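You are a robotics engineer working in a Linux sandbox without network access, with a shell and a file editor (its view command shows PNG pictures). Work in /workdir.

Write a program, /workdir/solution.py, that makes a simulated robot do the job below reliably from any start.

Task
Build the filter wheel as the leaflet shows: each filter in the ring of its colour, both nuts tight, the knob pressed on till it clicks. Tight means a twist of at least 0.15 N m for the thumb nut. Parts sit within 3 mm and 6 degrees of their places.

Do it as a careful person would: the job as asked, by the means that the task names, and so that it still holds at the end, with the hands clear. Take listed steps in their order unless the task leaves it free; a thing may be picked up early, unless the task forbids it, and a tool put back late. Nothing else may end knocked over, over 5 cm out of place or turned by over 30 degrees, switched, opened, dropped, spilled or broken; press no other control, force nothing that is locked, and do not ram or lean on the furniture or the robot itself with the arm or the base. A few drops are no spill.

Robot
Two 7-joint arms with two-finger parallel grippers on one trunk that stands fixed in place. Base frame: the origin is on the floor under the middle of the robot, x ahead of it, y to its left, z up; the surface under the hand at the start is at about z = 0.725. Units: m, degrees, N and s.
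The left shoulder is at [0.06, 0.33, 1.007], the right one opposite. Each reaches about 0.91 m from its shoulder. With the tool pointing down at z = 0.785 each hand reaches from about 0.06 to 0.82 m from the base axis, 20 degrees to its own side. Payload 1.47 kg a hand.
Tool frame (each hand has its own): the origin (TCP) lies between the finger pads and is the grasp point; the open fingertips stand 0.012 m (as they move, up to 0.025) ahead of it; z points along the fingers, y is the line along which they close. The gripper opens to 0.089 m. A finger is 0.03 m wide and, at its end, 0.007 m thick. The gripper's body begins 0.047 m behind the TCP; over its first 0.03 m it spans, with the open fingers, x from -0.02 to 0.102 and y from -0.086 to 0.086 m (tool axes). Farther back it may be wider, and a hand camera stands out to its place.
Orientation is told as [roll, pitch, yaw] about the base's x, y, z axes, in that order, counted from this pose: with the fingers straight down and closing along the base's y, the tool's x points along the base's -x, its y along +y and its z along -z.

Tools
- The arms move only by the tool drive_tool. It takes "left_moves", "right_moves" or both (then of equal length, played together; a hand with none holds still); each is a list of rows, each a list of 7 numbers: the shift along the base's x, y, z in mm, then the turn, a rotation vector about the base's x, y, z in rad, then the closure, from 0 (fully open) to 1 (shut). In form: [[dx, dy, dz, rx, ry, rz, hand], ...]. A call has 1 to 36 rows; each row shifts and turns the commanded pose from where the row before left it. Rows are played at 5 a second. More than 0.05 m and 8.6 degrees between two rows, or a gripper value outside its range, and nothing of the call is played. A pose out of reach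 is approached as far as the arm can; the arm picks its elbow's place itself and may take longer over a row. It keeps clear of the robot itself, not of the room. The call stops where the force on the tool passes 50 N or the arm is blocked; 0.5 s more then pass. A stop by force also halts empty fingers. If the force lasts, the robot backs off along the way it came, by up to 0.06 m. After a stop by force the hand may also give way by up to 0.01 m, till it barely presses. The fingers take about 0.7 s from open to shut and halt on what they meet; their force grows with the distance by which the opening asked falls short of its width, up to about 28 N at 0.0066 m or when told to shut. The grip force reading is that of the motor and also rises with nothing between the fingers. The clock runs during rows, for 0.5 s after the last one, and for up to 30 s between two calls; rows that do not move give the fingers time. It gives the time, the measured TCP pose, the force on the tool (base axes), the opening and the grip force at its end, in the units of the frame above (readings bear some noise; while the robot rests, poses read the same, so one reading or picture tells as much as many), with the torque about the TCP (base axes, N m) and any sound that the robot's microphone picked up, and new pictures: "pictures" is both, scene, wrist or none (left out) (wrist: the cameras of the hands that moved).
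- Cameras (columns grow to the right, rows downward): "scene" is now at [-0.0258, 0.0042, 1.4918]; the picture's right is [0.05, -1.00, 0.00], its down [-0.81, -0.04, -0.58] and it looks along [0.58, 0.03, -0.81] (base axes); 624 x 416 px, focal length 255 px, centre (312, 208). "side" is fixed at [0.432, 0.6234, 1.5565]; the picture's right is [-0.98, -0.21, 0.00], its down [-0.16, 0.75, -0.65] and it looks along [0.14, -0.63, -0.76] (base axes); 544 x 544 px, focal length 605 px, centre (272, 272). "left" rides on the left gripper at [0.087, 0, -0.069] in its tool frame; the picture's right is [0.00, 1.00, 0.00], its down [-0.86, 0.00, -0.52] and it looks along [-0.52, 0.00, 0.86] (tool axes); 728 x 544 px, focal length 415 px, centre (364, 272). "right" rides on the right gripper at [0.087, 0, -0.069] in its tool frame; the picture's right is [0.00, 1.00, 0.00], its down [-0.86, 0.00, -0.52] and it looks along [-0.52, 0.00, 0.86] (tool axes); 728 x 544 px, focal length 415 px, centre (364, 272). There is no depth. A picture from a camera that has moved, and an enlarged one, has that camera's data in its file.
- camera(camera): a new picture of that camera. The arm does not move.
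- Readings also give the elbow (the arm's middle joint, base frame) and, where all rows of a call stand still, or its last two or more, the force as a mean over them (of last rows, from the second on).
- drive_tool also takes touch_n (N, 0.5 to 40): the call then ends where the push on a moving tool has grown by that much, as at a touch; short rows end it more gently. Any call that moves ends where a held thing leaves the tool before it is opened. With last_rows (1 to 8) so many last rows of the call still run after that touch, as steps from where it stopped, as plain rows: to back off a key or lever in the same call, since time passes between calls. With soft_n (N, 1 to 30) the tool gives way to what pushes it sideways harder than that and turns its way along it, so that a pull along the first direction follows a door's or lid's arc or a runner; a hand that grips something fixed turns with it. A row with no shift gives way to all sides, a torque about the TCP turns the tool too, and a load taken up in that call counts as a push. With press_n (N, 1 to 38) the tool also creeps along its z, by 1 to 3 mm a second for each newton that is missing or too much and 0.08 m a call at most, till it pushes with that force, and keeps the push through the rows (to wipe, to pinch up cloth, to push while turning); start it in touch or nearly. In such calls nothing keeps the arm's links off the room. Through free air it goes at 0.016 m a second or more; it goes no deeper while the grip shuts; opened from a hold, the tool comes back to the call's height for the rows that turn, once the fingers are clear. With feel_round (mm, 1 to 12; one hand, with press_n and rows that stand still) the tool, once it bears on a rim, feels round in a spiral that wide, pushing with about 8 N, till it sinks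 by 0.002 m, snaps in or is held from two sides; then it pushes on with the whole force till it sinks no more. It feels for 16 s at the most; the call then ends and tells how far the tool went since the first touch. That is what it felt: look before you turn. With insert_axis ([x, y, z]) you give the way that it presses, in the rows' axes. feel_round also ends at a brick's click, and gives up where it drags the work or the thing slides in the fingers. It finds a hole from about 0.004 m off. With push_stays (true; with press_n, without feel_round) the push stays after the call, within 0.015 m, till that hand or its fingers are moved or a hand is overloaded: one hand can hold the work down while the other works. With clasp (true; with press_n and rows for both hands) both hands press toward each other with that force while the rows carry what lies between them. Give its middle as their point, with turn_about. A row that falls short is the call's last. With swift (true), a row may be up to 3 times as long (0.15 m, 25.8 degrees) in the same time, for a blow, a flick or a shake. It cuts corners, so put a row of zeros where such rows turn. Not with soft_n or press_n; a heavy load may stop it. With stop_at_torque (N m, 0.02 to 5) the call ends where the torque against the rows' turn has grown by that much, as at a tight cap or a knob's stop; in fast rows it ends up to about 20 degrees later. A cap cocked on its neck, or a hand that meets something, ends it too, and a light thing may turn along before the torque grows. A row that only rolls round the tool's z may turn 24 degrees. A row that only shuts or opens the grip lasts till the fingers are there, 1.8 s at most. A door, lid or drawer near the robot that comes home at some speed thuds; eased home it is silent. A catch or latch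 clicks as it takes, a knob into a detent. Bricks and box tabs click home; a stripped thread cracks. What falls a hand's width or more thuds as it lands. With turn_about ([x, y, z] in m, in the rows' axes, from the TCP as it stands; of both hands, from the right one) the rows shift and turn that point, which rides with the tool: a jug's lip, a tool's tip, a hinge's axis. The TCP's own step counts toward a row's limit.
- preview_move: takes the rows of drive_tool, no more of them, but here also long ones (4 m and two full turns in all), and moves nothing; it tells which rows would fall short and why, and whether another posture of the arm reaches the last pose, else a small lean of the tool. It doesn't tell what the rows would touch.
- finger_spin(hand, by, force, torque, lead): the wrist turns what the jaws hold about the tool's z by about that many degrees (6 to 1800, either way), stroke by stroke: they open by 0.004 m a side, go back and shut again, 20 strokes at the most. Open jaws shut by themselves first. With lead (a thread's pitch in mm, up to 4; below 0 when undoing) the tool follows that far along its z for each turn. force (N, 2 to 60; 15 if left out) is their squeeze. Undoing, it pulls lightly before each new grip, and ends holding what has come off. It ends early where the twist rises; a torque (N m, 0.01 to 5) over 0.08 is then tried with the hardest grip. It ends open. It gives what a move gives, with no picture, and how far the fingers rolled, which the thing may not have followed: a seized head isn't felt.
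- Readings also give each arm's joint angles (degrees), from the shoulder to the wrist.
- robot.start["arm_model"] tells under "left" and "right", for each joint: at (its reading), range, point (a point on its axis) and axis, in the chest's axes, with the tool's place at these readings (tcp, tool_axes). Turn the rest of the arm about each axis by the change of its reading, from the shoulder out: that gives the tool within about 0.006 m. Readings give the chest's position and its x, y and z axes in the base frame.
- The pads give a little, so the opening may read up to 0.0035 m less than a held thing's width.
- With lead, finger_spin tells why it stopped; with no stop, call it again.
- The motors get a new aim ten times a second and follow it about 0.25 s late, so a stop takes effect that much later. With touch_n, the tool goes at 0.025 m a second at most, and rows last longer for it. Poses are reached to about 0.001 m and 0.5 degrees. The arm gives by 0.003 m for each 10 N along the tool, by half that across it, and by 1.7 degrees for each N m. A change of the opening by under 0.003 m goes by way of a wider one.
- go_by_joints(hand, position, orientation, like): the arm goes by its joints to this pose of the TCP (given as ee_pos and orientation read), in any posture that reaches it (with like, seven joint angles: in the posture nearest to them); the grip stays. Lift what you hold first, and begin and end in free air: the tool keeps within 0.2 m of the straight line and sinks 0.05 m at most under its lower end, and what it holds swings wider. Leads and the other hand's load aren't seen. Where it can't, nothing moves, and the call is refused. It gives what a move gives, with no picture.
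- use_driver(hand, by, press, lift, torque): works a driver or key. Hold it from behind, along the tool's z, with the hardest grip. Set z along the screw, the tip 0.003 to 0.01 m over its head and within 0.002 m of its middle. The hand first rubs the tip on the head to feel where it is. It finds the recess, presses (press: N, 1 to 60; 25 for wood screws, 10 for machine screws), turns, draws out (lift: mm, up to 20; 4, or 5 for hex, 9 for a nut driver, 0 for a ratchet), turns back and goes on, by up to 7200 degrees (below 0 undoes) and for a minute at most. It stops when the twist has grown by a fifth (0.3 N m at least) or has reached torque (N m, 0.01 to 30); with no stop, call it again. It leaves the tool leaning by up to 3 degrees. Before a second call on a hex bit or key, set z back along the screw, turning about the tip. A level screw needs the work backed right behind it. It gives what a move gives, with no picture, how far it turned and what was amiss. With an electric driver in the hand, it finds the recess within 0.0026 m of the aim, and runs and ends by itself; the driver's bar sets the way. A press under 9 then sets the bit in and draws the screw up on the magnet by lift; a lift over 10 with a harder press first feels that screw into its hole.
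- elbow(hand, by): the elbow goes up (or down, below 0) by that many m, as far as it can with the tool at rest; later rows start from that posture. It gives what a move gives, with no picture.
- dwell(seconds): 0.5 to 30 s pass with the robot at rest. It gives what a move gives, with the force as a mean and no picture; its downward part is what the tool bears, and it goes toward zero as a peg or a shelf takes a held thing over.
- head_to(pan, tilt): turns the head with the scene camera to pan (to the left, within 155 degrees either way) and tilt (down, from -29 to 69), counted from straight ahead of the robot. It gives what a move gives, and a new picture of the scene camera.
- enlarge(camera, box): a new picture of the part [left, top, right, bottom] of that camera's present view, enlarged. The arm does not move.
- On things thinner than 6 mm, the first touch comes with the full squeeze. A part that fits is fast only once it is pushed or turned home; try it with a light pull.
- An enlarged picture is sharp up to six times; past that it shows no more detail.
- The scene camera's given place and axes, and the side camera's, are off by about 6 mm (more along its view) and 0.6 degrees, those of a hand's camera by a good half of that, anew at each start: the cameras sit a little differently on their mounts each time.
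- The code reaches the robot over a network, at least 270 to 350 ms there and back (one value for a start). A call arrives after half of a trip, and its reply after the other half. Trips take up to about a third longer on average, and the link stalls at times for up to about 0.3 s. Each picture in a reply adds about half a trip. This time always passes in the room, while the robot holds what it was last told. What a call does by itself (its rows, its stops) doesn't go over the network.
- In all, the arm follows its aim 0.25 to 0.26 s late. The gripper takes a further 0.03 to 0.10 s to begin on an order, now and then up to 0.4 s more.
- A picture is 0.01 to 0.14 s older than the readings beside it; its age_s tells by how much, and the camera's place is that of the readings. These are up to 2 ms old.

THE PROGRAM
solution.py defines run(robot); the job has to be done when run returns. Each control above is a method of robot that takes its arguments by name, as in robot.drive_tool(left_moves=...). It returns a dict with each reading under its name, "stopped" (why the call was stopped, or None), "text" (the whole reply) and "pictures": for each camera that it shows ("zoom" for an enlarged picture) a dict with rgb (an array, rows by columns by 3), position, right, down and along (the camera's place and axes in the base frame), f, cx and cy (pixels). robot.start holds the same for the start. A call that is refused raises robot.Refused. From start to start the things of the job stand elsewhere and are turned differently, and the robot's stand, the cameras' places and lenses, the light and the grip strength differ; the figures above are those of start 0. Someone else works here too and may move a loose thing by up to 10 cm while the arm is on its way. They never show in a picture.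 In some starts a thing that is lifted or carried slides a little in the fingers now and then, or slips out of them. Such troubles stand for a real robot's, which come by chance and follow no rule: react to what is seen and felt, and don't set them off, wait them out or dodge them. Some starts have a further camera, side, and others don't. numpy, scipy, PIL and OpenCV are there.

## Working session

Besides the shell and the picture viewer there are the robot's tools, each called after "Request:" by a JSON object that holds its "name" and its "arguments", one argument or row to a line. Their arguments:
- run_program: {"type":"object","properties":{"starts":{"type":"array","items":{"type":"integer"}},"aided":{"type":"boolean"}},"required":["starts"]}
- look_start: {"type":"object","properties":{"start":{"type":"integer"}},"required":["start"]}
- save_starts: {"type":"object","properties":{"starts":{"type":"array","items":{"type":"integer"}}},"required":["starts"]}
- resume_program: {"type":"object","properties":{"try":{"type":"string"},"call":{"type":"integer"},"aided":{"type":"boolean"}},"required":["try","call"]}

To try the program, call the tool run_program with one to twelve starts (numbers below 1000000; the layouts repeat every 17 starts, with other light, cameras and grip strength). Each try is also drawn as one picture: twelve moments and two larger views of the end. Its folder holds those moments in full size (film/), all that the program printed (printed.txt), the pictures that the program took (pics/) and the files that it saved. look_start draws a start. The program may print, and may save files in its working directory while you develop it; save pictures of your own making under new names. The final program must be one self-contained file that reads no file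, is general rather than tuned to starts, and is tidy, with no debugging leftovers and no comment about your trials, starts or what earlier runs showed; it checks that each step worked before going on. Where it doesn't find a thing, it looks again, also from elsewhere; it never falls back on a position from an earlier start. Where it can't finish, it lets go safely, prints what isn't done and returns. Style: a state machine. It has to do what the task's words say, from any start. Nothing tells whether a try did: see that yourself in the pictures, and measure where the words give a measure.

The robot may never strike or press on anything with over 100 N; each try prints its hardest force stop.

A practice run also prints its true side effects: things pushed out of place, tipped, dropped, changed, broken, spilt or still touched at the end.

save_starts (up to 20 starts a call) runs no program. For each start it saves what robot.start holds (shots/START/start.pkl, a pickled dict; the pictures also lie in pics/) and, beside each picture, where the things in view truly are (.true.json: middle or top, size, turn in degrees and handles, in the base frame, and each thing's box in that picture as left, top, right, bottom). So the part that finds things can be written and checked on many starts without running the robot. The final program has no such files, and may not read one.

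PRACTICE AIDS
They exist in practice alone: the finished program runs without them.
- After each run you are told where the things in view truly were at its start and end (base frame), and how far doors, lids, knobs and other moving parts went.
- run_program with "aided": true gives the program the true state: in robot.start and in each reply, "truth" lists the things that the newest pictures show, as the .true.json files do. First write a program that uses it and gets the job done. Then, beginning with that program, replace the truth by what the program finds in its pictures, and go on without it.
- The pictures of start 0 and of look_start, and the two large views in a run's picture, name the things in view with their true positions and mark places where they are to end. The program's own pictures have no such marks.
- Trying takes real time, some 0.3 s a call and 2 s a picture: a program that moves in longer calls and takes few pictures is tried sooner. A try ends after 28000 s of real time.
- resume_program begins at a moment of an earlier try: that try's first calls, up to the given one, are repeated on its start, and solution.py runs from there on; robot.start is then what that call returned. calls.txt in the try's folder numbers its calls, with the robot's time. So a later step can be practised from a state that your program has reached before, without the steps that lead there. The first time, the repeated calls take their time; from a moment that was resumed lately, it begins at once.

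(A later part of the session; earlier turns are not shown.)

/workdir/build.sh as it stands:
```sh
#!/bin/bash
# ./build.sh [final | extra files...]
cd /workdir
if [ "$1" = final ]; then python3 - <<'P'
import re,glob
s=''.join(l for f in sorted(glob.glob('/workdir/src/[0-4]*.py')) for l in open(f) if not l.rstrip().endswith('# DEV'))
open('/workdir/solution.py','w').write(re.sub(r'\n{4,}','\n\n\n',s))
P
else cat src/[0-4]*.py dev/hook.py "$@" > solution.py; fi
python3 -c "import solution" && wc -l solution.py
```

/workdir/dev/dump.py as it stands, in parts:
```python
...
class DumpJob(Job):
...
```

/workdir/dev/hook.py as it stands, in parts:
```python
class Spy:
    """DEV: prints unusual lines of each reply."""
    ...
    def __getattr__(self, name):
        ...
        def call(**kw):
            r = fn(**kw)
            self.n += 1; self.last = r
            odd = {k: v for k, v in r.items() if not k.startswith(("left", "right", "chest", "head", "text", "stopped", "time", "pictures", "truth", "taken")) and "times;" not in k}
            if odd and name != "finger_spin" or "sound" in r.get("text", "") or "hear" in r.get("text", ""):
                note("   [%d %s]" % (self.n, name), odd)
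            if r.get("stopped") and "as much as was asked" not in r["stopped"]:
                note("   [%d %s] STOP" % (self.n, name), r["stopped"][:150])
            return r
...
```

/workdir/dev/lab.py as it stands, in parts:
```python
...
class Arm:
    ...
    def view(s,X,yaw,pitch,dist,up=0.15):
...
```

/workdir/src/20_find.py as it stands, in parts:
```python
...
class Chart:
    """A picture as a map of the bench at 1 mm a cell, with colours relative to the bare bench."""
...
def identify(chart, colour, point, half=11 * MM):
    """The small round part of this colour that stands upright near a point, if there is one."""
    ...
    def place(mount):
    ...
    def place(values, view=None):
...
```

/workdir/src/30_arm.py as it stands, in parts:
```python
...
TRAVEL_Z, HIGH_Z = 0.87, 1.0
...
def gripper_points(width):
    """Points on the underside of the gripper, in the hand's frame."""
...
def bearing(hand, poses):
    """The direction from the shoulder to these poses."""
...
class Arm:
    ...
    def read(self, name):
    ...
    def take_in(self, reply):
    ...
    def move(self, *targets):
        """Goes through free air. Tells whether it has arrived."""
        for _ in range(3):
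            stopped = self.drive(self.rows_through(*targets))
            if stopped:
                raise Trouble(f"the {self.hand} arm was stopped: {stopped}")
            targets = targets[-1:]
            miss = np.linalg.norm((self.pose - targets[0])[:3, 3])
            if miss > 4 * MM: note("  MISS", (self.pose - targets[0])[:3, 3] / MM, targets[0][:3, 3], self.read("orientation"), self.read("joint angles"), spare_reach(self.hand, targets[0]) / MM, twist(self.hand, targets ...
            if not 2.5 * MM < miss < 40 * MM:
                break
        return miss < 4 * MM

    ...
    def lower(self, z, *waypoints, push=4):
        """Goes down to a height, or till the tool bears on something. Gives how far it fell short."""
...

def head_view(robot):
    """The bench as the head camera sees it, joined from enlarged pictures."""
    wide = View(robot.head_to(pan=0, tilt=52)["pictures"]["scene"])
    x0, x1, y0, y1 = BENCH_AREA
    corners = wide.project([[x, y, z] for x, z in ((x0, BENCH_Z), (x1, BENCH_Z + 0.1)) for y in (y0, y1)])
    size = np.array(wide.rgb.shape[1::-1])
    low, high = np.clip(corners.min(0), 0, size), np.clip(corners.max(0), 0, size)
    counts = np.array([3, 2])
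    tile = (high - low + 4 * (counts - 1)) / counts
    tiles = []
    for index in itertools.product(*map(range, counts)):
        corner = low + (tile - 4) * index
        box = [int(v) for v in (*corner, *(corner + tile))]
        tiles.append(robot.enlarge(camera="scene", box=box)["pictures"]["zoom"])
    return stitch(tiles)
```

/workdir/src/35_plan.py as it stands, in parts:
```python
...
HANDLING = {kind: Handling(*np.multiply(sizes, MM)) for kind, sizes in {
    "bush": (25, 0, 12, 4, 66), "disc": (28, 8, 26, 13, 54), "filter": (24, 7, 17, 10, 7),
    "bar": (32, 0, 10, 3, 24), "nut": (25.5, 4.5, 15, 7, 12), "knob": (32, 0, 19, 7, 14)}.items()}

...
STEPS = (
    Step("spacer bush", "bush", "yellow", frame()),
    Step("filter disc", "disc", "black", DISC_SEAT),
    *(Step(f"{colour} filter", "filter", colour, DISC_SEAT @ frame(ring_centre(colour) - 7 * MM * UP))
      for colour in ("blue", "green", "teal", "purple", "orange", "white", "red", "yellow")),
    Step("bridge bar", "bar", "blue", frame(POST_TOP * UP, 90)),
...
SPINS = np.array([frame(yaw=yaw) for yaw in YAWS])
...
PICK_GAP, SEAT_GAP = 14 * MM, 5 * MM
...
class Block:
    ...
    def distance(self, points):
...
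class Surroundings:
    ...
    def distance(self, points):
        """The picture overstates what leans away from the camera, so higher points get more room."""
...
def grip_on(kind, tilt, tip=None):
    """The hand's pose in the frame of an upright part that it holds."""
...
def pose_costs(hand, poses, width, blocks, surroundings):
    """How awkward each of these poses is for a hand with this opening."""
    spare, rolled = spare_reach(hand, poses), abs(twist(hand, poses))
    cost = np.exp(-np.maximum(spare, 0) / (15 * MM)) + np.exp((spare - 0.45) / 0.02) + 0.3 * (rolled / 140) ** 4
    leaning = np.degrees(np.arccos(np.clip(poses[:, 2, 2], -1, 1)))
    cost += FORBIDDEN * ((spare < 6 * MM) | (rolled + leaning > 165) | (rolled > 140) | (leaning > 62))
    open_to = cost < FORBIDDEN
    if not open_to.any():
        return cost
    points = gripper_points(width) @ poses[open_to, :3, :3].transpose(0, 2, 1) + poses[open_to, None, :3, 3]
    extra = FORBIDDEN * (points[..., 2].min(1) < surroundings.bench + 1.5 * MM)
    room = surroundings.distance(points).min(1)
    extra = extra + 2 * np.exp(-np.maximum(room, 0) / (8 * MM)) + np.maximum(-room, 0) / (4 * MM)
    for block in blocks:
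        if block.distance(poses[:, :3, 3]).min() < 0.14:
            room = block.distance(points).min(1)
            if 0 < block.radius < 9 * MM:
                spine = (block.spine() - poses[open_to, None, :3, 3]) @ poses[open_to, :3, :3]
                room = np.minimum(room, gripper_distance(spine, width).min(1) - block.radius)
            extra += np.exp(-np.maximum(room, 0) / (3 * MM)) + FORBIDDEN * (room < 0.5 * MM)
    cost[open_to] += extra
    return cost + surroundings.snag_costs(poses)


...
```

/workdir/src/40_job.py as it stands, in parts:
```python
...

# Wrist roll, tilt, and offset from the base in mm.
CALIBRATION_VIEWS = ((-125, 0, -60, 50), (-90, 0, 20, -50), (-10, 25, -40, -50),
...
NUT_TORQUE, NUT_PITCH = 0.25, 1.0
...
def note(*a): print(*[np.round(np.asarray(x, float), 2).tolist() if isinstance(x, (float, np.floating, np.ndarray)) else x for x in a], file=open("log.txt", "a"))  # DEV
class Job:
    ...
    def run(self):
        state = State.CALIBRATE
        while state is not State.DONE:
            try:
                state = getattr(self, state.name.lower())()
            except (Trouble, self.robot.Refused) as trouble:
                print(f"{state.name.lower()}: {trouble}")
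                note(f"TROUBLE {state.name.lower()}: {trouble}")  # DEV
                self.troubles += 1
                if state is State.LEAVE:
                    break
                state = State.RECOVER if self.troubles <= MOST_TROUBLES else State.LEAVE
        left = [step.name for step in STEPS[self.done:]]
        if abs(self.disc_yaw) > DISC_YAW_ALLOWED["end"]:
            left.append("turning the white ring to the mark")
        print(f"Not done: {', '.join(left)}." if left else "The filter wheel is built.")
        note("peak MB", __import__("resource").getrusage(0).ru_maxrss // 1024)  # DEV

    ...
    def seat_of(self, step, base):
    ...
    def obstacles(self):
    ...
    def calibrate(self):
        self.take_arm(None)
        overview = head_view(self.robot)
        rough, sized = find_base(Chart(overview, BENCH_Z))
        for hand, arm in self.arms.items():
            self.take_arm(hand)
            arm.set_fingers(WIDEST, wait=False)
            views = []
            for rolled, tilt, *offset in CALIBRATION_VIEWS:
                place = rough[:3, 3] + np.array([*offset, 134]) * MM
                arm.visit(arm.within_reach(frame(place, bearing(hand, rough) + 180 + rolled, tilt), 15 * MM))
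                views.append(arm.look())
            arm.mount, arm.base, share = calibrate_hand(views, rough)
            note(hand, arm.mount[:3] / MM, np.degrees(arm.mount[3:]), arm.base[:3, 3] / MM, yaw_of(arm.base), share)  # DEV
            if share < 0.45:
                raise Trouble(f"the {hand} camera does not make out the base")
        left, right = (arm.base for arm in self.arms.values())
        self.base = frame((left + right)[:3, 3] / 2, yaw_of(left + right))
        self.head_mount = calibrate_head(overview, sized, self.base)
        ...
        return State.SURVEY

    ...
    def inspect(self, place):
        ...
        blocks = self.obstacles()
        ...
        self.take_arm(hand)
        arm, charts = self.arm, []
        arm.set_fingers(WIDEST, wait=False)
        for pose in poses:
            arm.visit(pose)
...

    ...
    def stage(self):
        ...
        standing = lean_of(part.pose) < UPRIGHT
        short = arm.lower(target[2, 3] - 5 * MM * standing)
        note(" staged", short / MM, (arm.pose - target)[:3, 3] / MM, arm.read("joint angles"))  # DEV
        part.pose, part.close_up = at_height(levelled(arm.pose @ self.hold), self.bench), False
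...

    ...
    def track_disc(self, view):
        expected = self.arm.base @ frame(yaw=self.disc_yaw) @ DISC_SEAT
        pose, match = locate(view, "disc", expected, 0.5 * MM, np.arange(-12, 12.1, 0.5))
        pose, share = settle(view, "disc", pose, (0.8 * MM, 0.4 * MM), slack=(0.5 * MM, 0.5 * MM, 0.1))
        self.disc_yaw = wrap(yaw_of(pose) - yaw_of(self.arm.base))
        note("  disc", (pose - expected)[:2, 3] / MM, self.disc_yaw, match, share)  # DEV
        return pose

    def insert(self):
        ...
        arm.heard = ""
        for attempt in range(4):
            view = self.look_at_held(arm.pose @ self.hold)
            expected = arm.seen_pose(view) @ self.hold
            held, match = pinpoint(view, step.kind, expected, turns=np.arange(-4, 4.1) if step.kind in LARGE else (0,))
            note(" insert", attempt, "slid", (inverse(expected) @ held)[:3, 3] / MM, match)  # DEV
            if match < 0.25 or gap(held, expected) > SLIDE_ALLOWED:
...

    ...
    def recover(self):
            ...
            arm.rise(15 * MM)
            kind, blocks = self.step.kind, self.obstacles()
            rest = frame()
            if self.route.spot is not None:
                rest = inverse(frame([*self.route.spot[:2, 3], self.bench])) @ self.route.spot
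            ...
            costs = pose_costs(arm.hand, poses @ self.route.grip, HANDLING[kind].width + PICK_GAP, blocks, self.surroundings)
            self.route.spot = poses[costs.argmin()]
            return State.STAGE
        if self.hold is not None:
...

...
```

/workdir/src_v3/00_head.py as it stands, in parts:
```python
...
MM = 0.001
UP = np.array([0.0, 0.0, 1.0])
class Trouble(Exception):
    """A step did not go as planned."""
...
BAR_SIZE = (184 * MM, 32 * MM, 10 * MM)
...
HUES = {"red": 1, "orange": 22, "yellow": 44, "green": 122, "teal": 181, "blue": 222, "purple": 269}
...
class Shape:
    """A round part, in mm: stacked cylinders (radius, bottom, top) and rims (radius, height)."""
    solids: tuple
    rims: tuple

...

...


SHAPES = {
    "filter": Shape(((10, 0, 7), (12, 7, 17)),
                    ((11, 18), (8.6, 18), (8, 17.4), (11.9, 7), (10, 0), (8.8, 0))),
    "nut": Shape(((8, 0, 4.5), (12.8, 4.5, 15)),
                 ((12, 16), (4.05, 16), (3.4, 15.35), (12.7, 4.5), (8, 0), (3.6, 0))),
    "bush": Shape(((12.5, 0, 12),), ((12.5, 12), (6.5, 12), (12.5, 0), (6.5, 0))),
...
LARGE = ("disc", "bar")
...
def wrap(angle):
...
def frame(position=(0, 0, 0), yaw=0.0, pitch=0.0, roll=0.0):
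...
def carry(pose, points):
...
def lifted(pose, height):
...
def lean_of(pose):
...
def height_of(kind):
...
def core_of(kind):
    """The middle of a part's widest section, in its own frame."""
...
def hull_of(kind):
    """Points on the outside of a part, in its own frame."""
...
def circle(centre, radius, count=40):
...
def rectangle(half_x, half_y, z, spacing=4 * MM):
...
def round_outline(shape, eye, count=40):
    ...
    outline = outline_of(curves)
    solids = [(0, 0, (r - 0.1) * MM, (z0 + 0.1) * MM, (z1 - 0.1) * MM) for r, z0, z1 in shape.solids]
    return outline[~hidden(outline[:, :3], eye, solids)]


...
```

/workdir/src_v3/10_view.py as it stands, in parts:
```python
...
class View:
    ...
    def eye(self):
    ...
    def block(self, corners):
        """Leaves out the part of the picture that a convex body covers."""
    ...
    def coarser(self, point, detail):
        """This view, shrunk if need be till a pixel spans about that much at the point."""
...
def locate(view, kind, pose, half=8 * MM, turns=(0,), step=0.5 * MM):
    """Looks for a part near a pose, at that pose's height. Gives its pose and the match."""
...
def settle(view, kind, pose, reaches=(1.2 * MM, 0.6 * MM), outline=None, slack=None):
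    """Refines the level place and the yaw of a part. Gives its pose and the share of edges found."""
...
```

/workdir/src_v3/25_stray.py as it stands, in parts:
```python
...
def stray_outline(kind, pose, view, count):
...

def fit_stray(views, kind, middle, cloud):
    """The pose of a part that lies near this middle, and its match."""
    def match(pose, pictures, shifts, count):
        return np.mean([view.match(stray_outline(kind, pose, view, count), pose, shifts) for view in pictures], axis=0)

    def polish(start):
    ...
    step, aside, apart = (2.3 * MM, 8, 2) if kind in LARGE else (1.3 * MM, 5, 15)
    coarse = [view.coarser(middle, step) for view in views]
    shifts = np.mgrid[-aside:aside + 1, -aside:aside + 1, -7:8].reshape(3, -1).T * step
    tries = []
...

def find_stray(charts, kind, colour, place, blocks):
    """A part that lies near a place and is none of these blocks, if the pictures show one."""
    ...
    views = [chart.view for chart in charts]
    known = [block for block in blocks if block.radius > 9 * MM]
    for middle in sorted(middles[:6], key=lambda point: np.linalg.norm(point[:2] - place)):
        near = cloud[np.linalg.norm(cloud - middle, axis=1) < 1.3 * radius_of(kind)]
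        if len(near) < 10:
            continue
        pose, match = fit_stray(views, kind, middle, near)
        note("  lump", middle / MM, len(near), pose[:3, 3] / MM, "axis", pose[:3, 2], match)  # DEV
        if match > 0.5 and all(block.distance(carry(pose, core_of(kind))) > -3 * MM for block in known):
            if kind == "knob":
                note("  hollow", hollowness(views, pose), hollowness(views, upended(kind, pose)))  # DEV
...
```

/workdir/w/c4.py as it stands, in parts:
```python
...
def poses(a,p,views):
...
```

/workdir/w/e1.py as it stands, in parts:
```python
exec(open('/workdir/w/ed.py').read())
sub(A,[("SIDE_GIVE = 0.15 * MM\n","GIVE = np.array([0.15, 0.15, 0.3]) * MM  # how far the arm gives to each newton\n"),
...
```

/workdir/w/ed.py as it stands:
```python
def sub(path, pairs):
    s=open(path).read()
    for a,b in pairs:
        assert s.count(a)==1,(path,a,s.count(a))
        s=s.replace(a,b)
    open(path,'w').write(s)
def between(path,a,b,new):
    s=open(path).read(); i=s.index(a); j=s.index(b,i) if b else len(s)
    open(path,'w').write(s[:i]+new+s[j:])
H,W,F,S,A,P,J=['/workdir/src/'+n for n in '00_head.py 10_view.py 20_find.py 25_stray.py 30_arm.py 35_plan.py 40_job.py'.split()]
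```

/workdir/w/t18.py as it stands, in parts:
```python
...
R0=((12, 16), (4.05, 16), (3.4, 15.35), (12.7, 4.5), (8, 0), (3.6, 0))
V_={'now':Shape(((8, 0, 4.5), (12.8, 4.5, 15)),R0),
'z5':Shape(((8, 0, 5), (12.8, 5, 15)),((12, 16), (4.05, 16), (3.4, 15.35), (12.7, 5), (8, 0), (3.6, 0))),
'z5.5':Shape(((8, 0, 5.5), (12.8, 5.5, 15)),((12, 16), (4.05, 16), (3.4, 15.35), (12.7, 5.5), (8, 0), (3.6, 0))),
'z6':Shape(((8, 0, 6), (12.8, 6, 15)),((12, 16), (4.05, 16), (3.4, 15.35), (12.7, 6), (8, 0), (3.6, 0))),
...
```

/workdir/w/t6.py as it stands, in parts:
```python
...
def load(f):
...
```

```bash
cd /workdir; python3 - <<'E'
exec(open('/workdir/w/ed.py').read())
sub(H,[('''Shape(((8, 0, 4.5), (12.8, 4.5, 15)),
                 ((12, 16), (4.05, 16), (3.4, 15.35), (12.7, 4.5), (8, 0), (3.6, 0))),''','''Shape(((8, 0, 5), (12.8, 5, 15)),
                 ((12, 16), (4.05, 16), (3.4, 15.35), (12.7, 5), (8, 0), (3.6, 0))),'''),
('''    """A round part, in mm: stacked cylinders (radius, bottom, top) and rims (radius, height)."""''',
'''    """A round part, in mm: stacked cylinders (radius, bottom, top) and rims (radius, height).
    The first rim bounds the top face."""'''),
('''    solids = [(0, 0, (r - 0.1) * MM, (z0 + 0.1) * MM, (z1 - 0.1) * MM) for r, z0, z1 in shape.solids]
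''','''    face, height = shape.rims[0]
    cap = ((face, height - 1, height),) if eye[2] - height * MM < 0.5 * reach else ()
    solids = [(0, 0, (r - 0.1) * MM, (z0 + 0.1) * MM, (z1 - 0.1) * MM) for r, z0, z1 in shape.solids + cap]
''')])
sub(P,[('"nut": (25.5, 4.5, 15, 7, 12)','"nut": (25.5, 5, 15, 7, 12)')])
sub(S,[('''def fit_stray(views, kind, middle, cloud):
    """The pose of a part that lies near this middle, and its match."""
    def match(pose, pictures, shifts, count):
        return np.mean([view.match(stray_outline(kind, pose, view, count), pose, shifts) for view in pictures], axis=0)
''','''def fit_stray(views, kind, middle, cloud, bench):
    """The pose of a part that lies near this middle, and not sunk into the bench, and its match."""
    def match(pose, pictures, shifts, count):
        scores = [view.match(stray_outline(kind, pose, view, count), pose, shifts) for view in pictures]
        return np.mean(scores, axis=0) * (carry(pose, hull)[:, 2].min() + shifts[:, 2] > bench - 2.5 * MM)
'''),
('''    coarse = [view.coarser(middle, step) for view in views]
''','''    hull = hull_of(kind)
    coarse = [view.coarser(middle, step) for view in views]
'''),
("fit_stray(views, kind, middle, near)","fit_stray(views, kind, middle, near, charts[0].bench)"),
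('''def find_stray(''','''def is_another(charts, kind, colour, middle, match):
    """Whether a lump looks more like an upright part of another kind."""
    rivals = [identify(chart, colour, middle) for chart in charts]
    return sum(rival.kind != kind and rival.match > match for rival in filter(None, rivals)) >= 2


def find_stray('''),
('''        if match > 0.5 and all(block.distance(carry(pose, core_of(kind))) > -3 * MM for block in known):
''','''        free = all(block.distance(carry(pose, core_of(kind))) > -3 * MM for block in known)
        if match > 0.5 and free and not is_another(charts, kind, colour, middle, match):
'''),
])
E
cd w; cat > t19.py <<'E'
# regression of find_stray. usage: t19.py tag part kinds
from t6 import *
import os
tag,part,kinds=sys.argv[1],int(sys.argv[2]),sys.argv[3].split(',')
idx=json.load(open('index.json'))
rng=np.random.default_rng(0)
sel=[o for o in idx if o['pos'] or rng.random()<{'white':0.08,'black':0.3}.get(o['colour'],0.6)]
sel=[o for o in sel if o['kind'] in kinds or kinds==['all']]
for o in sel[part::2]:
    d=load(o['f']); t0=time.time(); log=[]
    find_stray.__globals__['note']=lambda *a: log.append(round(float(a[-1]),2)) if "lump" in a[0] else 0
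    s=find_stray(d['charts'],d['kind'],d['colour'],d['place'],d['blocks'])
    res='none'
    if s:
        c=carry(s.pose,height_of(d['kind'])/2*UP); lean=lean_of(s.pose)
        near=[(np.linalg.norm(c-p),t) for p,t in o['pos']]
        e,t=min(near) if near else (1,0)
        dl=abs(lean-t) if d['kind'] not in('bush','bar') else min(abs(lean-t),abs(180-lean-t))
        res=('ok' if e<3*MM and dl<7 else 'OFF' if e<0.02 else 'FALSE')+' %.1f %.0f/%.0f %.2f'%(e*1e3,lean,t,s.match)
        if e>=0.02: res+=' at %s'%(c*1e3).round()
    elif o['pos']: res='MISSED %s'%o['pos']
    print(o['f'][14:-4],d['kind'],d['colour'],res,log,'%.0fs'%(time.time()-t0),file=open(f'reg_{tag}.txt','a'))
E
rm -f reg_a.txt; export OMP_NUM_THREADS=1 OPENBLAS_NUM_THREADS=1; (python3 t19.py a 0 nut & python3 t19.py a 1 nut; wait); sort reg_a.txt | grep -v 'none \[\]'
```

```text
020_start7/insp17 nut yellow none [0.35] 13s
020_start7/insp18 nut yellow ok 0.6 177/180 0.70 [0.7] 13s
020_start7/insp19 nut yellow ok 0.8 88/90 0.61 [0.61] 13s
020_start7/insp20 nut yellow ok 1.0 0/0 0.79 [0.79] 13s
020_start7/insp22 nut yellow ok 0.8 91/90 0.61 [0.61] 13s
020_start7/insp23 nut yellow ok 1.1 0/0 0.78 [0.78] 14s
025_start13/insp19 nut yellow ok 1.3 0/0 0.72 [0.72] 13s
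026_start3/insp04 nut yellow ok 0.6 0/0 0.74 [0.74] 13s
026_start3/insp05 nut yellow ok 0.6 176/180 0.69 [0.69] 13s
026_start3/insp06 nut yellow ok 0.5 0/0 0.78 [0.78] 13s
026_start3/insp07 nut yellow ok 0.4 0/0 0.78 [0.78] 12s
026_start7/insp12 nut yellow ok 0.9 0/0 0.78 [0.78] 12s
026_start7/insp13 nut yellow ok 1.8 178/180 0.67 [0.37, 0.67] 25s
026_start7/insp14 nut yellow ok 0.9 179/180 0.70 [0.7] 13s
026_start7/insp15 nut yellow ok 0.2 89/90 0.55 [0.55] 13s
026_start7/insp16 nut yellow ok 0.3 179/180 0.68 [0.68] 13s
026_start7/insp17 nut yellow ok 1.3 90/90 0.55 [0.55] 12s
026_start7/insp18 nut yellow ok 0.7 178/180 0.69 [0.69] 13s
026_start7/insp19 nut yellow ok 0.7 87/90 0.50 [0.5] 13s
026_start7/insp20 nut yellow ok 0.6 89/90 0.55 [0.55] 12s
026_start7/insp21 nut yellow ok 0.8 0/0 0.80 [0.8] 13s
026_start7/insp24 nut yellow ok 0.8 89/90 0.51 [0.51] 13s
026_start7/insp25 nut yellow none [0.0, 0.41] 26s
026_start7/insp27 nut yellow none [0.29, 0.42] 26s
026_start7/insp28 nut yellow none [0.0] 13s
026_start7/insp31 nut yellow none [0.42, 0.71] 24s
026_start7/insp32 nut yellow ok 0.7 88/90 0.52 [0.52] 12s
026_start7/insp35 nut yellow none [0.0] 13s
026_start7/insp39 nut yellow none [0.73, 0.44] 26s
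026_start7/insp40 nut yellow ok 0.6 89/90 0.51 [0.51] 10s
026_start7/insp42 nut yellow none [0.34] 11s
026_start7/insp43 nut yellow none [0.34] 11s
026_start7/insp44 nut yellow none [0.0] 10s
026_start7/insp45 nut yellow none [0.0] 11s
026_start7/insp46 nut yellow none [0.42, 0.45] 17s
026_start7/insp47 nut yellow none [0.41, 0.72] 16s
026_start7/insp48 nut yellow ok 0.8 88/90 0.53 [0.53] 8s
026_start7/insp52 nut yellow none [0.0] 10s
026_start7/insp55 nut yellow ok 0.6 90/90 0.53 [0.53] 9s
026_start7/insp58 nut yellow none [0.0] 10s
026_start7/insp61 nut yellow none [0.43, 0.72] 18s
026_start7/insp63 nut yellow ok 0.6 89/90 0.52 [0.52] 10s
026_start7/insp65 nut yellow none [0.32] 10s
026_start7/insp68 nut yellow none [0.43, 0.48] 16s
026_start7/insp70 nut yellow ok 0.7 89/90 0.54 [0.54] 8s
026_start7/insp72 nut yellow none [0.32] 9s
026_start7/insp73 nut yellow none [0.32] 8s
026_start7/insp74 nut yellow none [0.0] 9s
026_start7/insp75 nut yellow none [0.0] 9s
026_start7/insp76 nut yellow none [0.42, 0.49] 15s
026_start7/insp77 nut yellow none [0.42, 0.71] 15s
026_start7/insp78 nut yellow ok 0.6 89/90 0.55 [0.55] 8s
026_start7/insp80 nut yellow none [0.33] 8s
026_start7/insp85 nut yellow none [0.42, 0.72] 15s
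026_start7/insp86 nut yellow none [0.72, 0.46] 17s
026_start7/insp87 nut yellow ok 0.8 90/90 0.53 [0.53] 8s
026_start7/insp89 nut yellow none [0.34] 10s
026_start7/insp91 nut yellow none [0.0] 10s
```

```bash
cd /workdir/w; rm -f reg_b.txt; export OMP_NUM_THREADS=1 OPENBLAS_NUM_THREADS=1; (timeout 570 python3 t19.py b 0 bush,filter,knob & timeout 570 python3 t19.py b 1 bush,filter,knob; wait); wc -l reg_b.txt; sort reg_b.txt | grep -v 'none \[\]' | grep -v ' ok '; echo; grep ' ok ' reg_b.txt | awk '{print $7,$2,$3,$6}' | sort | head -12
```

```text
68 reg_b.txt
020_start5/insp112 filter white none [0.24, 0.24, 0.3, 0.21, 0.23] 58s
020_start5/insp114 filter white none [0.25] 10s
020_start5/insp158 filter white none [0.46, 0.3, 0.23, 0.21, 0.22] 67s
020_start5/insp24 filter white none [0.42] 15s
020_start5/insp36 filter white none [0.22, 0.27, 0.32] 41s
020_start5/insp64 filter white none [0.51, 0.28, 0.25, 0.22] 53s
020_start5/insp70 filter white none [0.2, 0.5, 0.23, 0.23] 55s
020_start7/insp14 filter yellow OFF 0.8 172/180 0.69 [0.69] 14s
021_start8/insp03 knob black MISSED [[[0.458, 0.388, 0.747], 130]] [0.29, 0.32] 22s
021_start8/insp04 knob black none [0.31, 0.24, 0.27] 34s
021_start8/insp09 knob black none [0.4] 12s
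021_start8/insp22 knob black none [0.22, 0.41, 0.22, 0.2, 0.18, 0.28] 68s
021_start8/insp28 knob black none [0.36, 0.22] 24s
021_start8/insp33 knob black none [0.35] 13s
021_start8/insp42 knob black none [0.28, 0.22, 0.32, 0.25] 46s
021_start8/insp44 knob black none [0.1, 0.27, 0.2, 0.23, 0.31, 0.12] 71s

0.63 filter orange 148/147
0.64 bush yellow 43/137
0.64 filter green 90/90
0.64 knob black 94/90
0.65 filter yellow 71/72
0.65 knob black 93/90
0.66 filter red 41/40
0.66 filter teal 91/90
0.67 filter orange 90/90
0.67 filter teal 174/180
0.67 filter teal 178/180
0.67 filter white 0/0
```

```bash
cd /workdir; python3 - <<'E'
exec(open('/workdir/w/ed.py').read())
sub(S,[("        if match > 0.5 and free and","        if match > least and free and"),
("    known = [block for block in blocks if block.radius > 9 * MM]\n","    known = [block for block in blocks if block.radius > 9 * MM]\n    least = 0.45 if colour in HUES else 0.5\n")])
sub(A,[('''            if not 2.5 * MM < miss < 40 * MM:
                break
''','''            if miss > 2.5 * MM and np.linalg.norm(self.force) > 12:
                raise Trouble(f"the {self.hand} hand has met something on its way")
            if not 2.5 * MM < miss < 40 * MM:
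                break
''')])
sub(P,[('''    cost = np.exp(-np.maximum(spare, 0) / (15 * MM)) + np.exp((spare - 0.45) / 0.02) + 0.3 * (rolled / 140) ** 4
    leaning = np.degrees(np.arccos(np.clip(poses[:, 2, 2], -1, 1)))
''','''    leaning = np.degrees(np.arccos(np.clip(poses[:, 2, 2], -1, 1)))
    sideways = leaning * abs(np.sin(np.arctan2(poses[:, 1, 2], poses[:, 0, 2]) - np.radians(bearing(hand, poses))))
    cost = np.exp(-np.maximum(spare, 0) / (15 * MM)) + np.exp((spare - 0.45) / 0.02)
    cost += 0.3 * ((rolled + 1.7 * sideways) / 140) ** 4
''')])
sub(J,[('''            self.route.spot = poses[costs.argmin()]
''','''            costs += np.linalg.norm((poses @ self.route.grip - arm.pose)[:, :3, :3], axis=(1, 2))
            self.route.spot = poses[costs.argmin()]
''')])
E
./build.sh; grep -A14 "== filter disc" runs/026_start16/log.txt | cut -c1-140 | head -40; grep -A7 "== bridge bar" runs/026_start3/log.txt runs/026_start16/log.txt | cut -c1-160 | grep -v unfold
```

```text
1881 solution.py
== filter disc left 0.11 tilt 0.0  113.6
 seen [-0.53, -0.94] 0.76
 grip 28.0 [0.82, -0.2, 0.36] 0.61
 insert 0 slid [-0.41, -0.68, -0.0] 0.47
   off [0.25, -1.56, 60.2] short 54.3 [0.1, -0.5, 0.4]
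 insert 1 slid [-0.45, -0.64, 0.0] 0.47
   off [0.38, 0.99, 56.9] short 53.5 [-1.1, 0.1, 0.3]
 insert 2 slid [-0.25, -0.59, -0.0] 0.49
   off [0.11, -0.49, 56.69] short 53.59 [1.0, 1.1, 1.5]
 insert 3 slid [-0.37, -0.47, -0.0] 0.51
   off [-0.46, 0.77, 56.09] short 53.99 [-0.1, 0.5, 0.8]
TROUBLE insert: the filter disc does not go into its seat
RECOVER at [0.64, 0.12, 0.84] 27.7 [-0.3, -0.5, -0.2] 149.4
 staged 5.17 [-0.0, -0.78, 0.17] [35.4, 9.3, -19.0, 146.6, 6.4, 25.1, -4.0]
== filter disc left 0.05 tilt 0.0  160.2
 seen [0.38, -0.61] 0.74
 grip 28.0 [0.67, -0.26, -0.3] 0.61
 insert 0 slid [0.06, 0.04, -0.0] 0.61
   off [0.17, -0.84, 60.66] short -0.34 [0.7, 0.5, 0.0]
 verify [0.05, -0.56] 0.31 0.62
== blue filter left 0.38 tilt 0.0  181.1
TROUBLE approach: the blue filter is not where it was
RECOVER at [0.41, -0.1, 0.79] 37.4 [-0.2, -0.2, 0.2] 186.0
  head disc 0.0 0.24 0.97
survey: missing [] least 0.62
  unfold right [-50.4, -45.4, 5.8, 140.3, 4.0, 84.9, -124.6]
  inspect 1 right [0.41, -0.1]
  lump [390.79, -149.7, 738.47] 397 [392.13, -150.7, 725.85] axis [-0.01, -0.01, 1.0] 0.77
  found [392.13, -150.7, 725.85] lean 0.0 0.77
runs/026_start3/log.txt:== bridge bar left 0.16 tilt 0.0  520.7
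runs/026_start3/log.txt- seen [0.49, 0.73] 0.75
runs/026_start3/log.txt- grip 32.1 [0.93, 0.04, 0.09] 0.69
runs/026_start3/log.txt- insert 0 slid [-4.24, 0.12, 0.0] 0.53
runs/026_start3/log.txt-TROUBLE insert: the bridge bar has slid in the fingers
runs/026_start3/log.txt-RECOVER at [0.59, 0.12, 0.84] 32.1 [0.3, -0.2, -0.7] 536.6
runs/026_start3/log.txt- staged 9.0 [-0.91, -0.31, 4.0] [56.0, 44.8, 5.1, 88.2, -4.2, 47.1, 2.2]
runs/026_start3/log.txt:== bridge bar left 0.12 tilt 0.0  550.2
runs/026_start3/log.txt- seen [0.29, -0.44] 0.75
runs/026_start3/log.txt- grip 31.9 [2.32, 0.18, 0.97] 0.62
runs/026_start3/log.txt- insert 0 slid [-2.69, -0.48, 0.01] 0.56
runs/026_start3/log.txt-TROUBLE insert: the bridge bar has slid in the fingers
runs/026_start3/log.txt-RECOVER at [0.59, 0.12, 0.84] 31.9 [-0.5, 0.5, -2.1] 567.1
runs/026_start3/log.txt- staged 7.49 [0.64, 0.35, 2.49] [55.9, 45.5, 5.2, 87.3, -4.8, 47.6, 2.5]
runs/026_start3/log.txt:== bridge bar left 0.12 tilt 0.0  580.0
runs/026_start3/log.txt- seen [0.49, -0.57] 0.75
runs/026_start3/log.txt- grip 32.2 [0.43, 0.1, 0.87] 0.66
runs/026_start3/log.txt- insert 0 slid [-0.12, 0.01, 0.0] 0.61
runs/026_start3/log.txt-   off [0.47, -2.66, 30.65] short -0.45 [0.9, 0.1, -0.4]
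runs/026_start3/log.txt- verify [-0.22, 0.53] 0.3 0.51
runs/026_start3/log.txt-== left thumb nut left 0.11 tilt 0.0  600.3
runs/026_start3/log.txt- seen [-1.42, -0.11] 0.71
--
runs/026_start16/log.txt:== bridge bar left 2.01 tilt 0.0  733.8
runs/026_start16/log.txt- seen [-0.12, -0.04] 0.8
runs/026_start16/log.txt- grip 32.2 [0.1, -0.28, -0.04] 0.67
runs/026_start16/log.txt- insert 0 slid [2.82, 0.48, 0.02] 0.53
runs/026_start16/log.txt-TROUBLE insert: the bridge bar has slid in the fingers
runs/026_start16/log.txt-RECOVER at [0.64, 0.12, 0.84] 32.2 [0.4, 0.0, -1.9] 753.3
runs/026_start16/log.txt-TROUBLE stage: the bridge bar slipped out of the fingers
runs/026_start16/log.txt-RECOVER at [0.42, 0.21, 0.77] 0.0 [0.2, 0.9, 0.5] 758.4
--
runs/026_start16/log.txt:== bridge bar left 0.12 tilt 0.0  803.0
runs/026_start16/log.txt- grip 32.1 [-0.2, -0.25, 0.55] 0.68
runs/026_start16/log.txt- insert 0 slid [0.07, 0.0, -0.0] 0.6
runs/026_start16/log.txt-   off [-0.07, 0.07, 31.27] short 19.47 [0.1, 0.5, -0.6]
runs/026_start16/log.txt- insert 1 slid [0.0, -0.03, 0.0] 0.58
runs/026_start16/log.txt-   off [0.56, -0.75, 27.07] short 0.17 [-1.2, -0.2, 3.8]
runs/026_start16/log.txt- verify [-0.04, 0.66] -0.0 0.56
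runs/026_start16/log.txt-== left thumb nut right 3.04 tilt 0.0 ('staged at', [0.5, 0.17, 0.725], 'lean', 0, 'hand', 0) 855.2
```

```bash
cd /workdir; ./build.sh final; awk 'length>115{print NR": "length": "$0}' solution.py | cut -c1-170; python3 - <<'E'
import ast,re,collections
s=open('/workdir/solution.py').read(); t=ast.parse(s)
names=collections.Counter(re.findall(r'[A-Za-z_]\w*',s))
print([n for n,c in names.items() if c==1 and any(isinstance(x,(ast.FunctionDef,ast.ClassDef)) and x.name==n or isinstance(x,ast.Name) and x.id==n and isinstance(x.ctx,ast.Store) or isinstance(x,ast.Attribute) and x.attr==n and isinstance(x.ctx,ast.Store) for x in ast.walk(t))])
for f in ast.walk(t):
    if isinstance(f,ast.FunctionDef):
        st={x.id for x in ast.walk(f) if isinstance(x,ast.Name) and isinstance(x.ctx,ast.Store)}|{a.arg for a in f.args.args}
        ld={x.id for x in ast.walk(f) if isinstance(x,ast.Name) and isinstance(x.ctx,ast.Load)}
        u=st-ld-{'_','self'}
        if u: print(f.name,u)
E
grep -n -E "note|dump|DEV" solution.py
```

```text
1827 solution.py
157: 116:         return np.vstack([rectangle(BAR_SIZE[0] / 2, BAR_SIZE[1] / 2, z, 10 * MM) for z in (0, BAR_SIZE[2])])[:, :3]
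991: 122:             hand=self.hand, position=[*map(float, position), HIGH_Z], orientation=[0, 0, float(wrap(aim + 180 + rolled))],
1230: 116:             unlike = (2 - abs(change[:, 1, 1]) - change[:, 2, 2]) / 0.1 + (change[:, :3, 3] ** 2).sum(1) / 0.02 ** 2
1320: 116:                     ways.append((cost + effort + (drop / (4 * MM)) ** 2 + 0.01 * lean_of(hand), lifted(rest, drop)))
1543: 120:             charts.append(Chart(view, self.bench, (place[0] - 0.22, place[0] + 0.22, place[1] - 0.22, place[1] + 0.22)))
1649: 117:         load = np.vstack([gripper_points(HANDLING[self.step.kind].width), carry(self.hold, hull_of(self.step.kind))])
1699: 119:             held, match = pinpoint(view, step.kind, expected, turns=np.arange(-4, 4.1) if step.kind in LARGE else (0,))
1717: 116:             stopped = arm.take_in(self.robot.finger_spin(hand=arm.hand, by=1800, lead=NUT_PITCH, torque=NUT_TORQUE))
1765: 117:         poses = np.concatenate([self.seat_of(step, self.base) @ SPINS @ frame([across, 0, 0]) @ grip_on(kind, 0, tip)
1808: 125:             costs = pose_costs(arm.hand, poses @ self.route.grip, HANDLING[kind].width + PICK_GAP, blocks, self.surroundings)
['calibrate', 'survey', 'search', 'approach', 'stage', 'insert', 'attempt', 'tighten', 'press', 'release', 'verify', 'recover', 'leave']
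stage {'short'}
track_disc {'match', 'share'}
insert {'attempt'}
```

```bash
cd /workdir; python3 - <<'E'
exec(open('/workdir/w/ed.py').read())
sub(H,[('''        return np.vstack([rectangle(BAR_SIZE[0] / 2, BAR_SIZE[1] / 2, z, 10 * MM) for z in (0, BAR_SIZE[2])])[:, :3]
    return np.vstack([circle((0, 0, z * MM), radius * MM, 12 + int(radius) // 4 * 4)
                      for radius, z in SHAPES[kind].rims])[:, :3]
''','''        curves = [rectangle(BAR_SIZE[0] / 2, BAR_SIZE[1] / 2, z, 10 * MM) for z in (0, BAR_SIZE[2])]
    else:
        curves = [circle((0, 0, z * MM), radius * MM, 12 + int(radius) // 4 * 4)
                  for radius, z in SHAPES[kind].rims]
    return np.vstack(curves)[:, :3]
''')])
sub(A,[('''            hand=self.hand, position=[*map(float, position), HIGH_Z], orientation=[0, 0, float(wrap(aim + 180 + rolled))],
''','''            hand=self.hand, position=[*map(float, position), HIGH_Z],
            orientation=[0, 0, float(wrap(aim + 180 + rolled))],
'''),
("def head_view(robot):","def head_view(robot, pan=0, tilt=52):"),
("robot.head_to(pan=0, tilt=52)","robot.head_to(pan=pan, tilt=tilt)")])
sub(P,[('''            unlike = (2 - abs(change[:, 1, 1]) - change[:, 2, 2]) / 0.1 + (change[:, :3, 3] ** 2).sum(1) / 0.02 ** 2
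            cost += 6 * np.exp(-unlike)
''','''            turn = 2 - abs(change[:, 1, 1]) - change[:, 2, 2]
            shift = np.linalg.norm(change[:, :3, 3], axis=1)
            cost += 6 * np.exp(-turn / 0.1 - (shift / (20 * MM)) ** 2)
'''),
('''                    ways.append((cost + effort + (drop / (4 * MM)) ** 2 + 0.01 * lean_of(hand), lifted(rest, drop)))
''','''                    cost += effort + (drop / (4 * MM)) ** 2 + 0.01 * lean_of(hand)
                    ways.append((cost, lifted(rest, drop)))
''')])
sub(J,[('''        arm, charts = self.arm, []
''','''        arm, charts = self.arm, []
        area = (place[0] - 0.22, place[0] + 0.22, place[1] - 0.22, place[1] + 0.22)
'''),
("Chart(view, self.bench, (place[0] - 0.22, place[0] + 0.22, place[1] - 0.22, place[1] + 0.22)))","Chart(view, self.bench, area))"),
('''        load = np.vstack([gripper_points(HANDLING[self.step.kind].width), carry(self.hold, hull_of(self.step.kind))])
        blocks = self.obstacles()
''','''        kind, blocks = self.step.kind, self.obstacles()
        load = np.vstack([gripper_points(HANDLING[kind].width), carry(self.hold, hull_of(kind))])
'''),
('''        for attempt in range(4):
''','''        turns = np.arange(-4, 4.1) if step.kind in LARGE else (0,)
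        for _ in range(4):
'''),
("expected, turns=np.arange(-4, 4.1) if step.kind in LARGE else (0,))","expected, turns=turns)"),
('note(" insert", attempt, "slid"','note(" insert", _, "slid"'),
('''            stopped = arm.take_in(self.robot.finger_spin(hand=arm.hand, by=1800, lead=NUT_PITCH, torque=NUT_TORQUE))
''','''            reply = self.robot.finger_spin(hand=arm.hand, by=1800, lead=NUT_PITCH, torque=NUT_TORQUE)
            stopped = arm.take_in(reply)
'''),
('''        poses = np.concatenate([self.seat_of(step, self.base) @ SPINS @ frame([across, 0, 0]) @ grip_on(kind, 0, tip)
                                for step in STEPS if step.kind == kind for across in shifts])
''','''        grips = np.concatenate([SPINS @ frame([across, 0, 0]) @ grip_on(kind, 0, tip) for across in shifts])
        poses = np.concatenate([self.seat_of(step, self.base) @ grips for step in STEPS if step.kind == kind])
'''),
('''            costs = pose_costs(arm.hand, poses @ self.route.grip, HANDLING[kind].width + PICK_GAP, blocks, self.surroundings)
            costs += np.linalg.norm((poses @ self.route.grip - arm.pose)[:, :3, :3], axis=(1, 2))
''','''            hands = poses @ self.route.grip
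            costs = pose_costs(arm.hand, hands, HANDLING[kind].width + PICK_GAP, blocks, self.surroundings)
            costs += np.linalg.norm((hands - arm.pose)[:, :3, :3], axis=(1, 2))
'''),
('''        short = arm.lower(target[2, 3] - 5 * MM * standing)
        note(" staged", short / MM, (arm''','''        arm.lower(target[2, 3] - 5 * MM * standing)
        note(" staged", (arm'''),
('''        pose, match = locate(view, "disc", expected, 0.5 * MM, np.arange(-12, 12.1, 0.5))
        pose, share = settle(view, "disc", pose, (0.8 * MM, 0.4 * MM), slack=(0.5 * MM, 0.5 * MM, 0.1))
''','''        pose, _ = locate(view, "disc", expected, 0.5 * MM, np.arange(-12, 12.1, 0.5))
        pose, _ = settle(view, "disc", pose, (0.8 * MM, 0.4 * MM), slack=(0.5 * MM, 0.5 * MM, 0.1))
'''),
("self.disc_yaw, match, share)  # DEV","self.disc_yaw, _)  # DEV"),
("        overview = head_view(self.robot)\n","        overview = head_view(self.robot, *HEAD_POSES[self.troubles % len(HEAD_POSES)])\n"),
("# Wrist roll, tilt, and offset","HEAD_POSES = ((0, 52), (12, 46), (-12, 58))\n\n# Wrist roll, tilt, and offset"),
("            except (Trouble, self.robot.Refused) as trouble:","            except (Trouble, self.robot.Refused, ValueError, cv2.error) as trouble:"),
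])
E
cat > dev/tight.py <<'E'


class TJob(DumpJob):
    def tighten(self):
        state = DumpJob.tighten(self)
        arm = self.arm

        def yaw():
            truth = self.robot.camera(camera=arm.hand)["truth"]
            return [(t["yaw"], t["centre"][2]) for t in truth if t["name"] == "thumb nut" and np.linalg.norm(np.array(t["centre"][:2]) - arm.pose[:2, 3]) < 0.02]
        note("TIGHT start", yaw())
        for torque in (0.15, 0.2):
            r = self.robot.finger_spin(hand=arm.hand, by=60, lead=NUT_PITCH, torque=torque)
            stopped = arm.take_in(r)
            note("TIGHT", torque, stopped, {k: v for k, v in r.items() if "roll" in k}, yaw())
        return state


def run(robot):
    TJob(Spy(robot)).run()
E
sed -i 's/"taken")) and/"taken", "stops so")) and/' dev/hook.py; ./build.sh dev/dump.py dev/tight.py
```

```text
1936 solution.py
```

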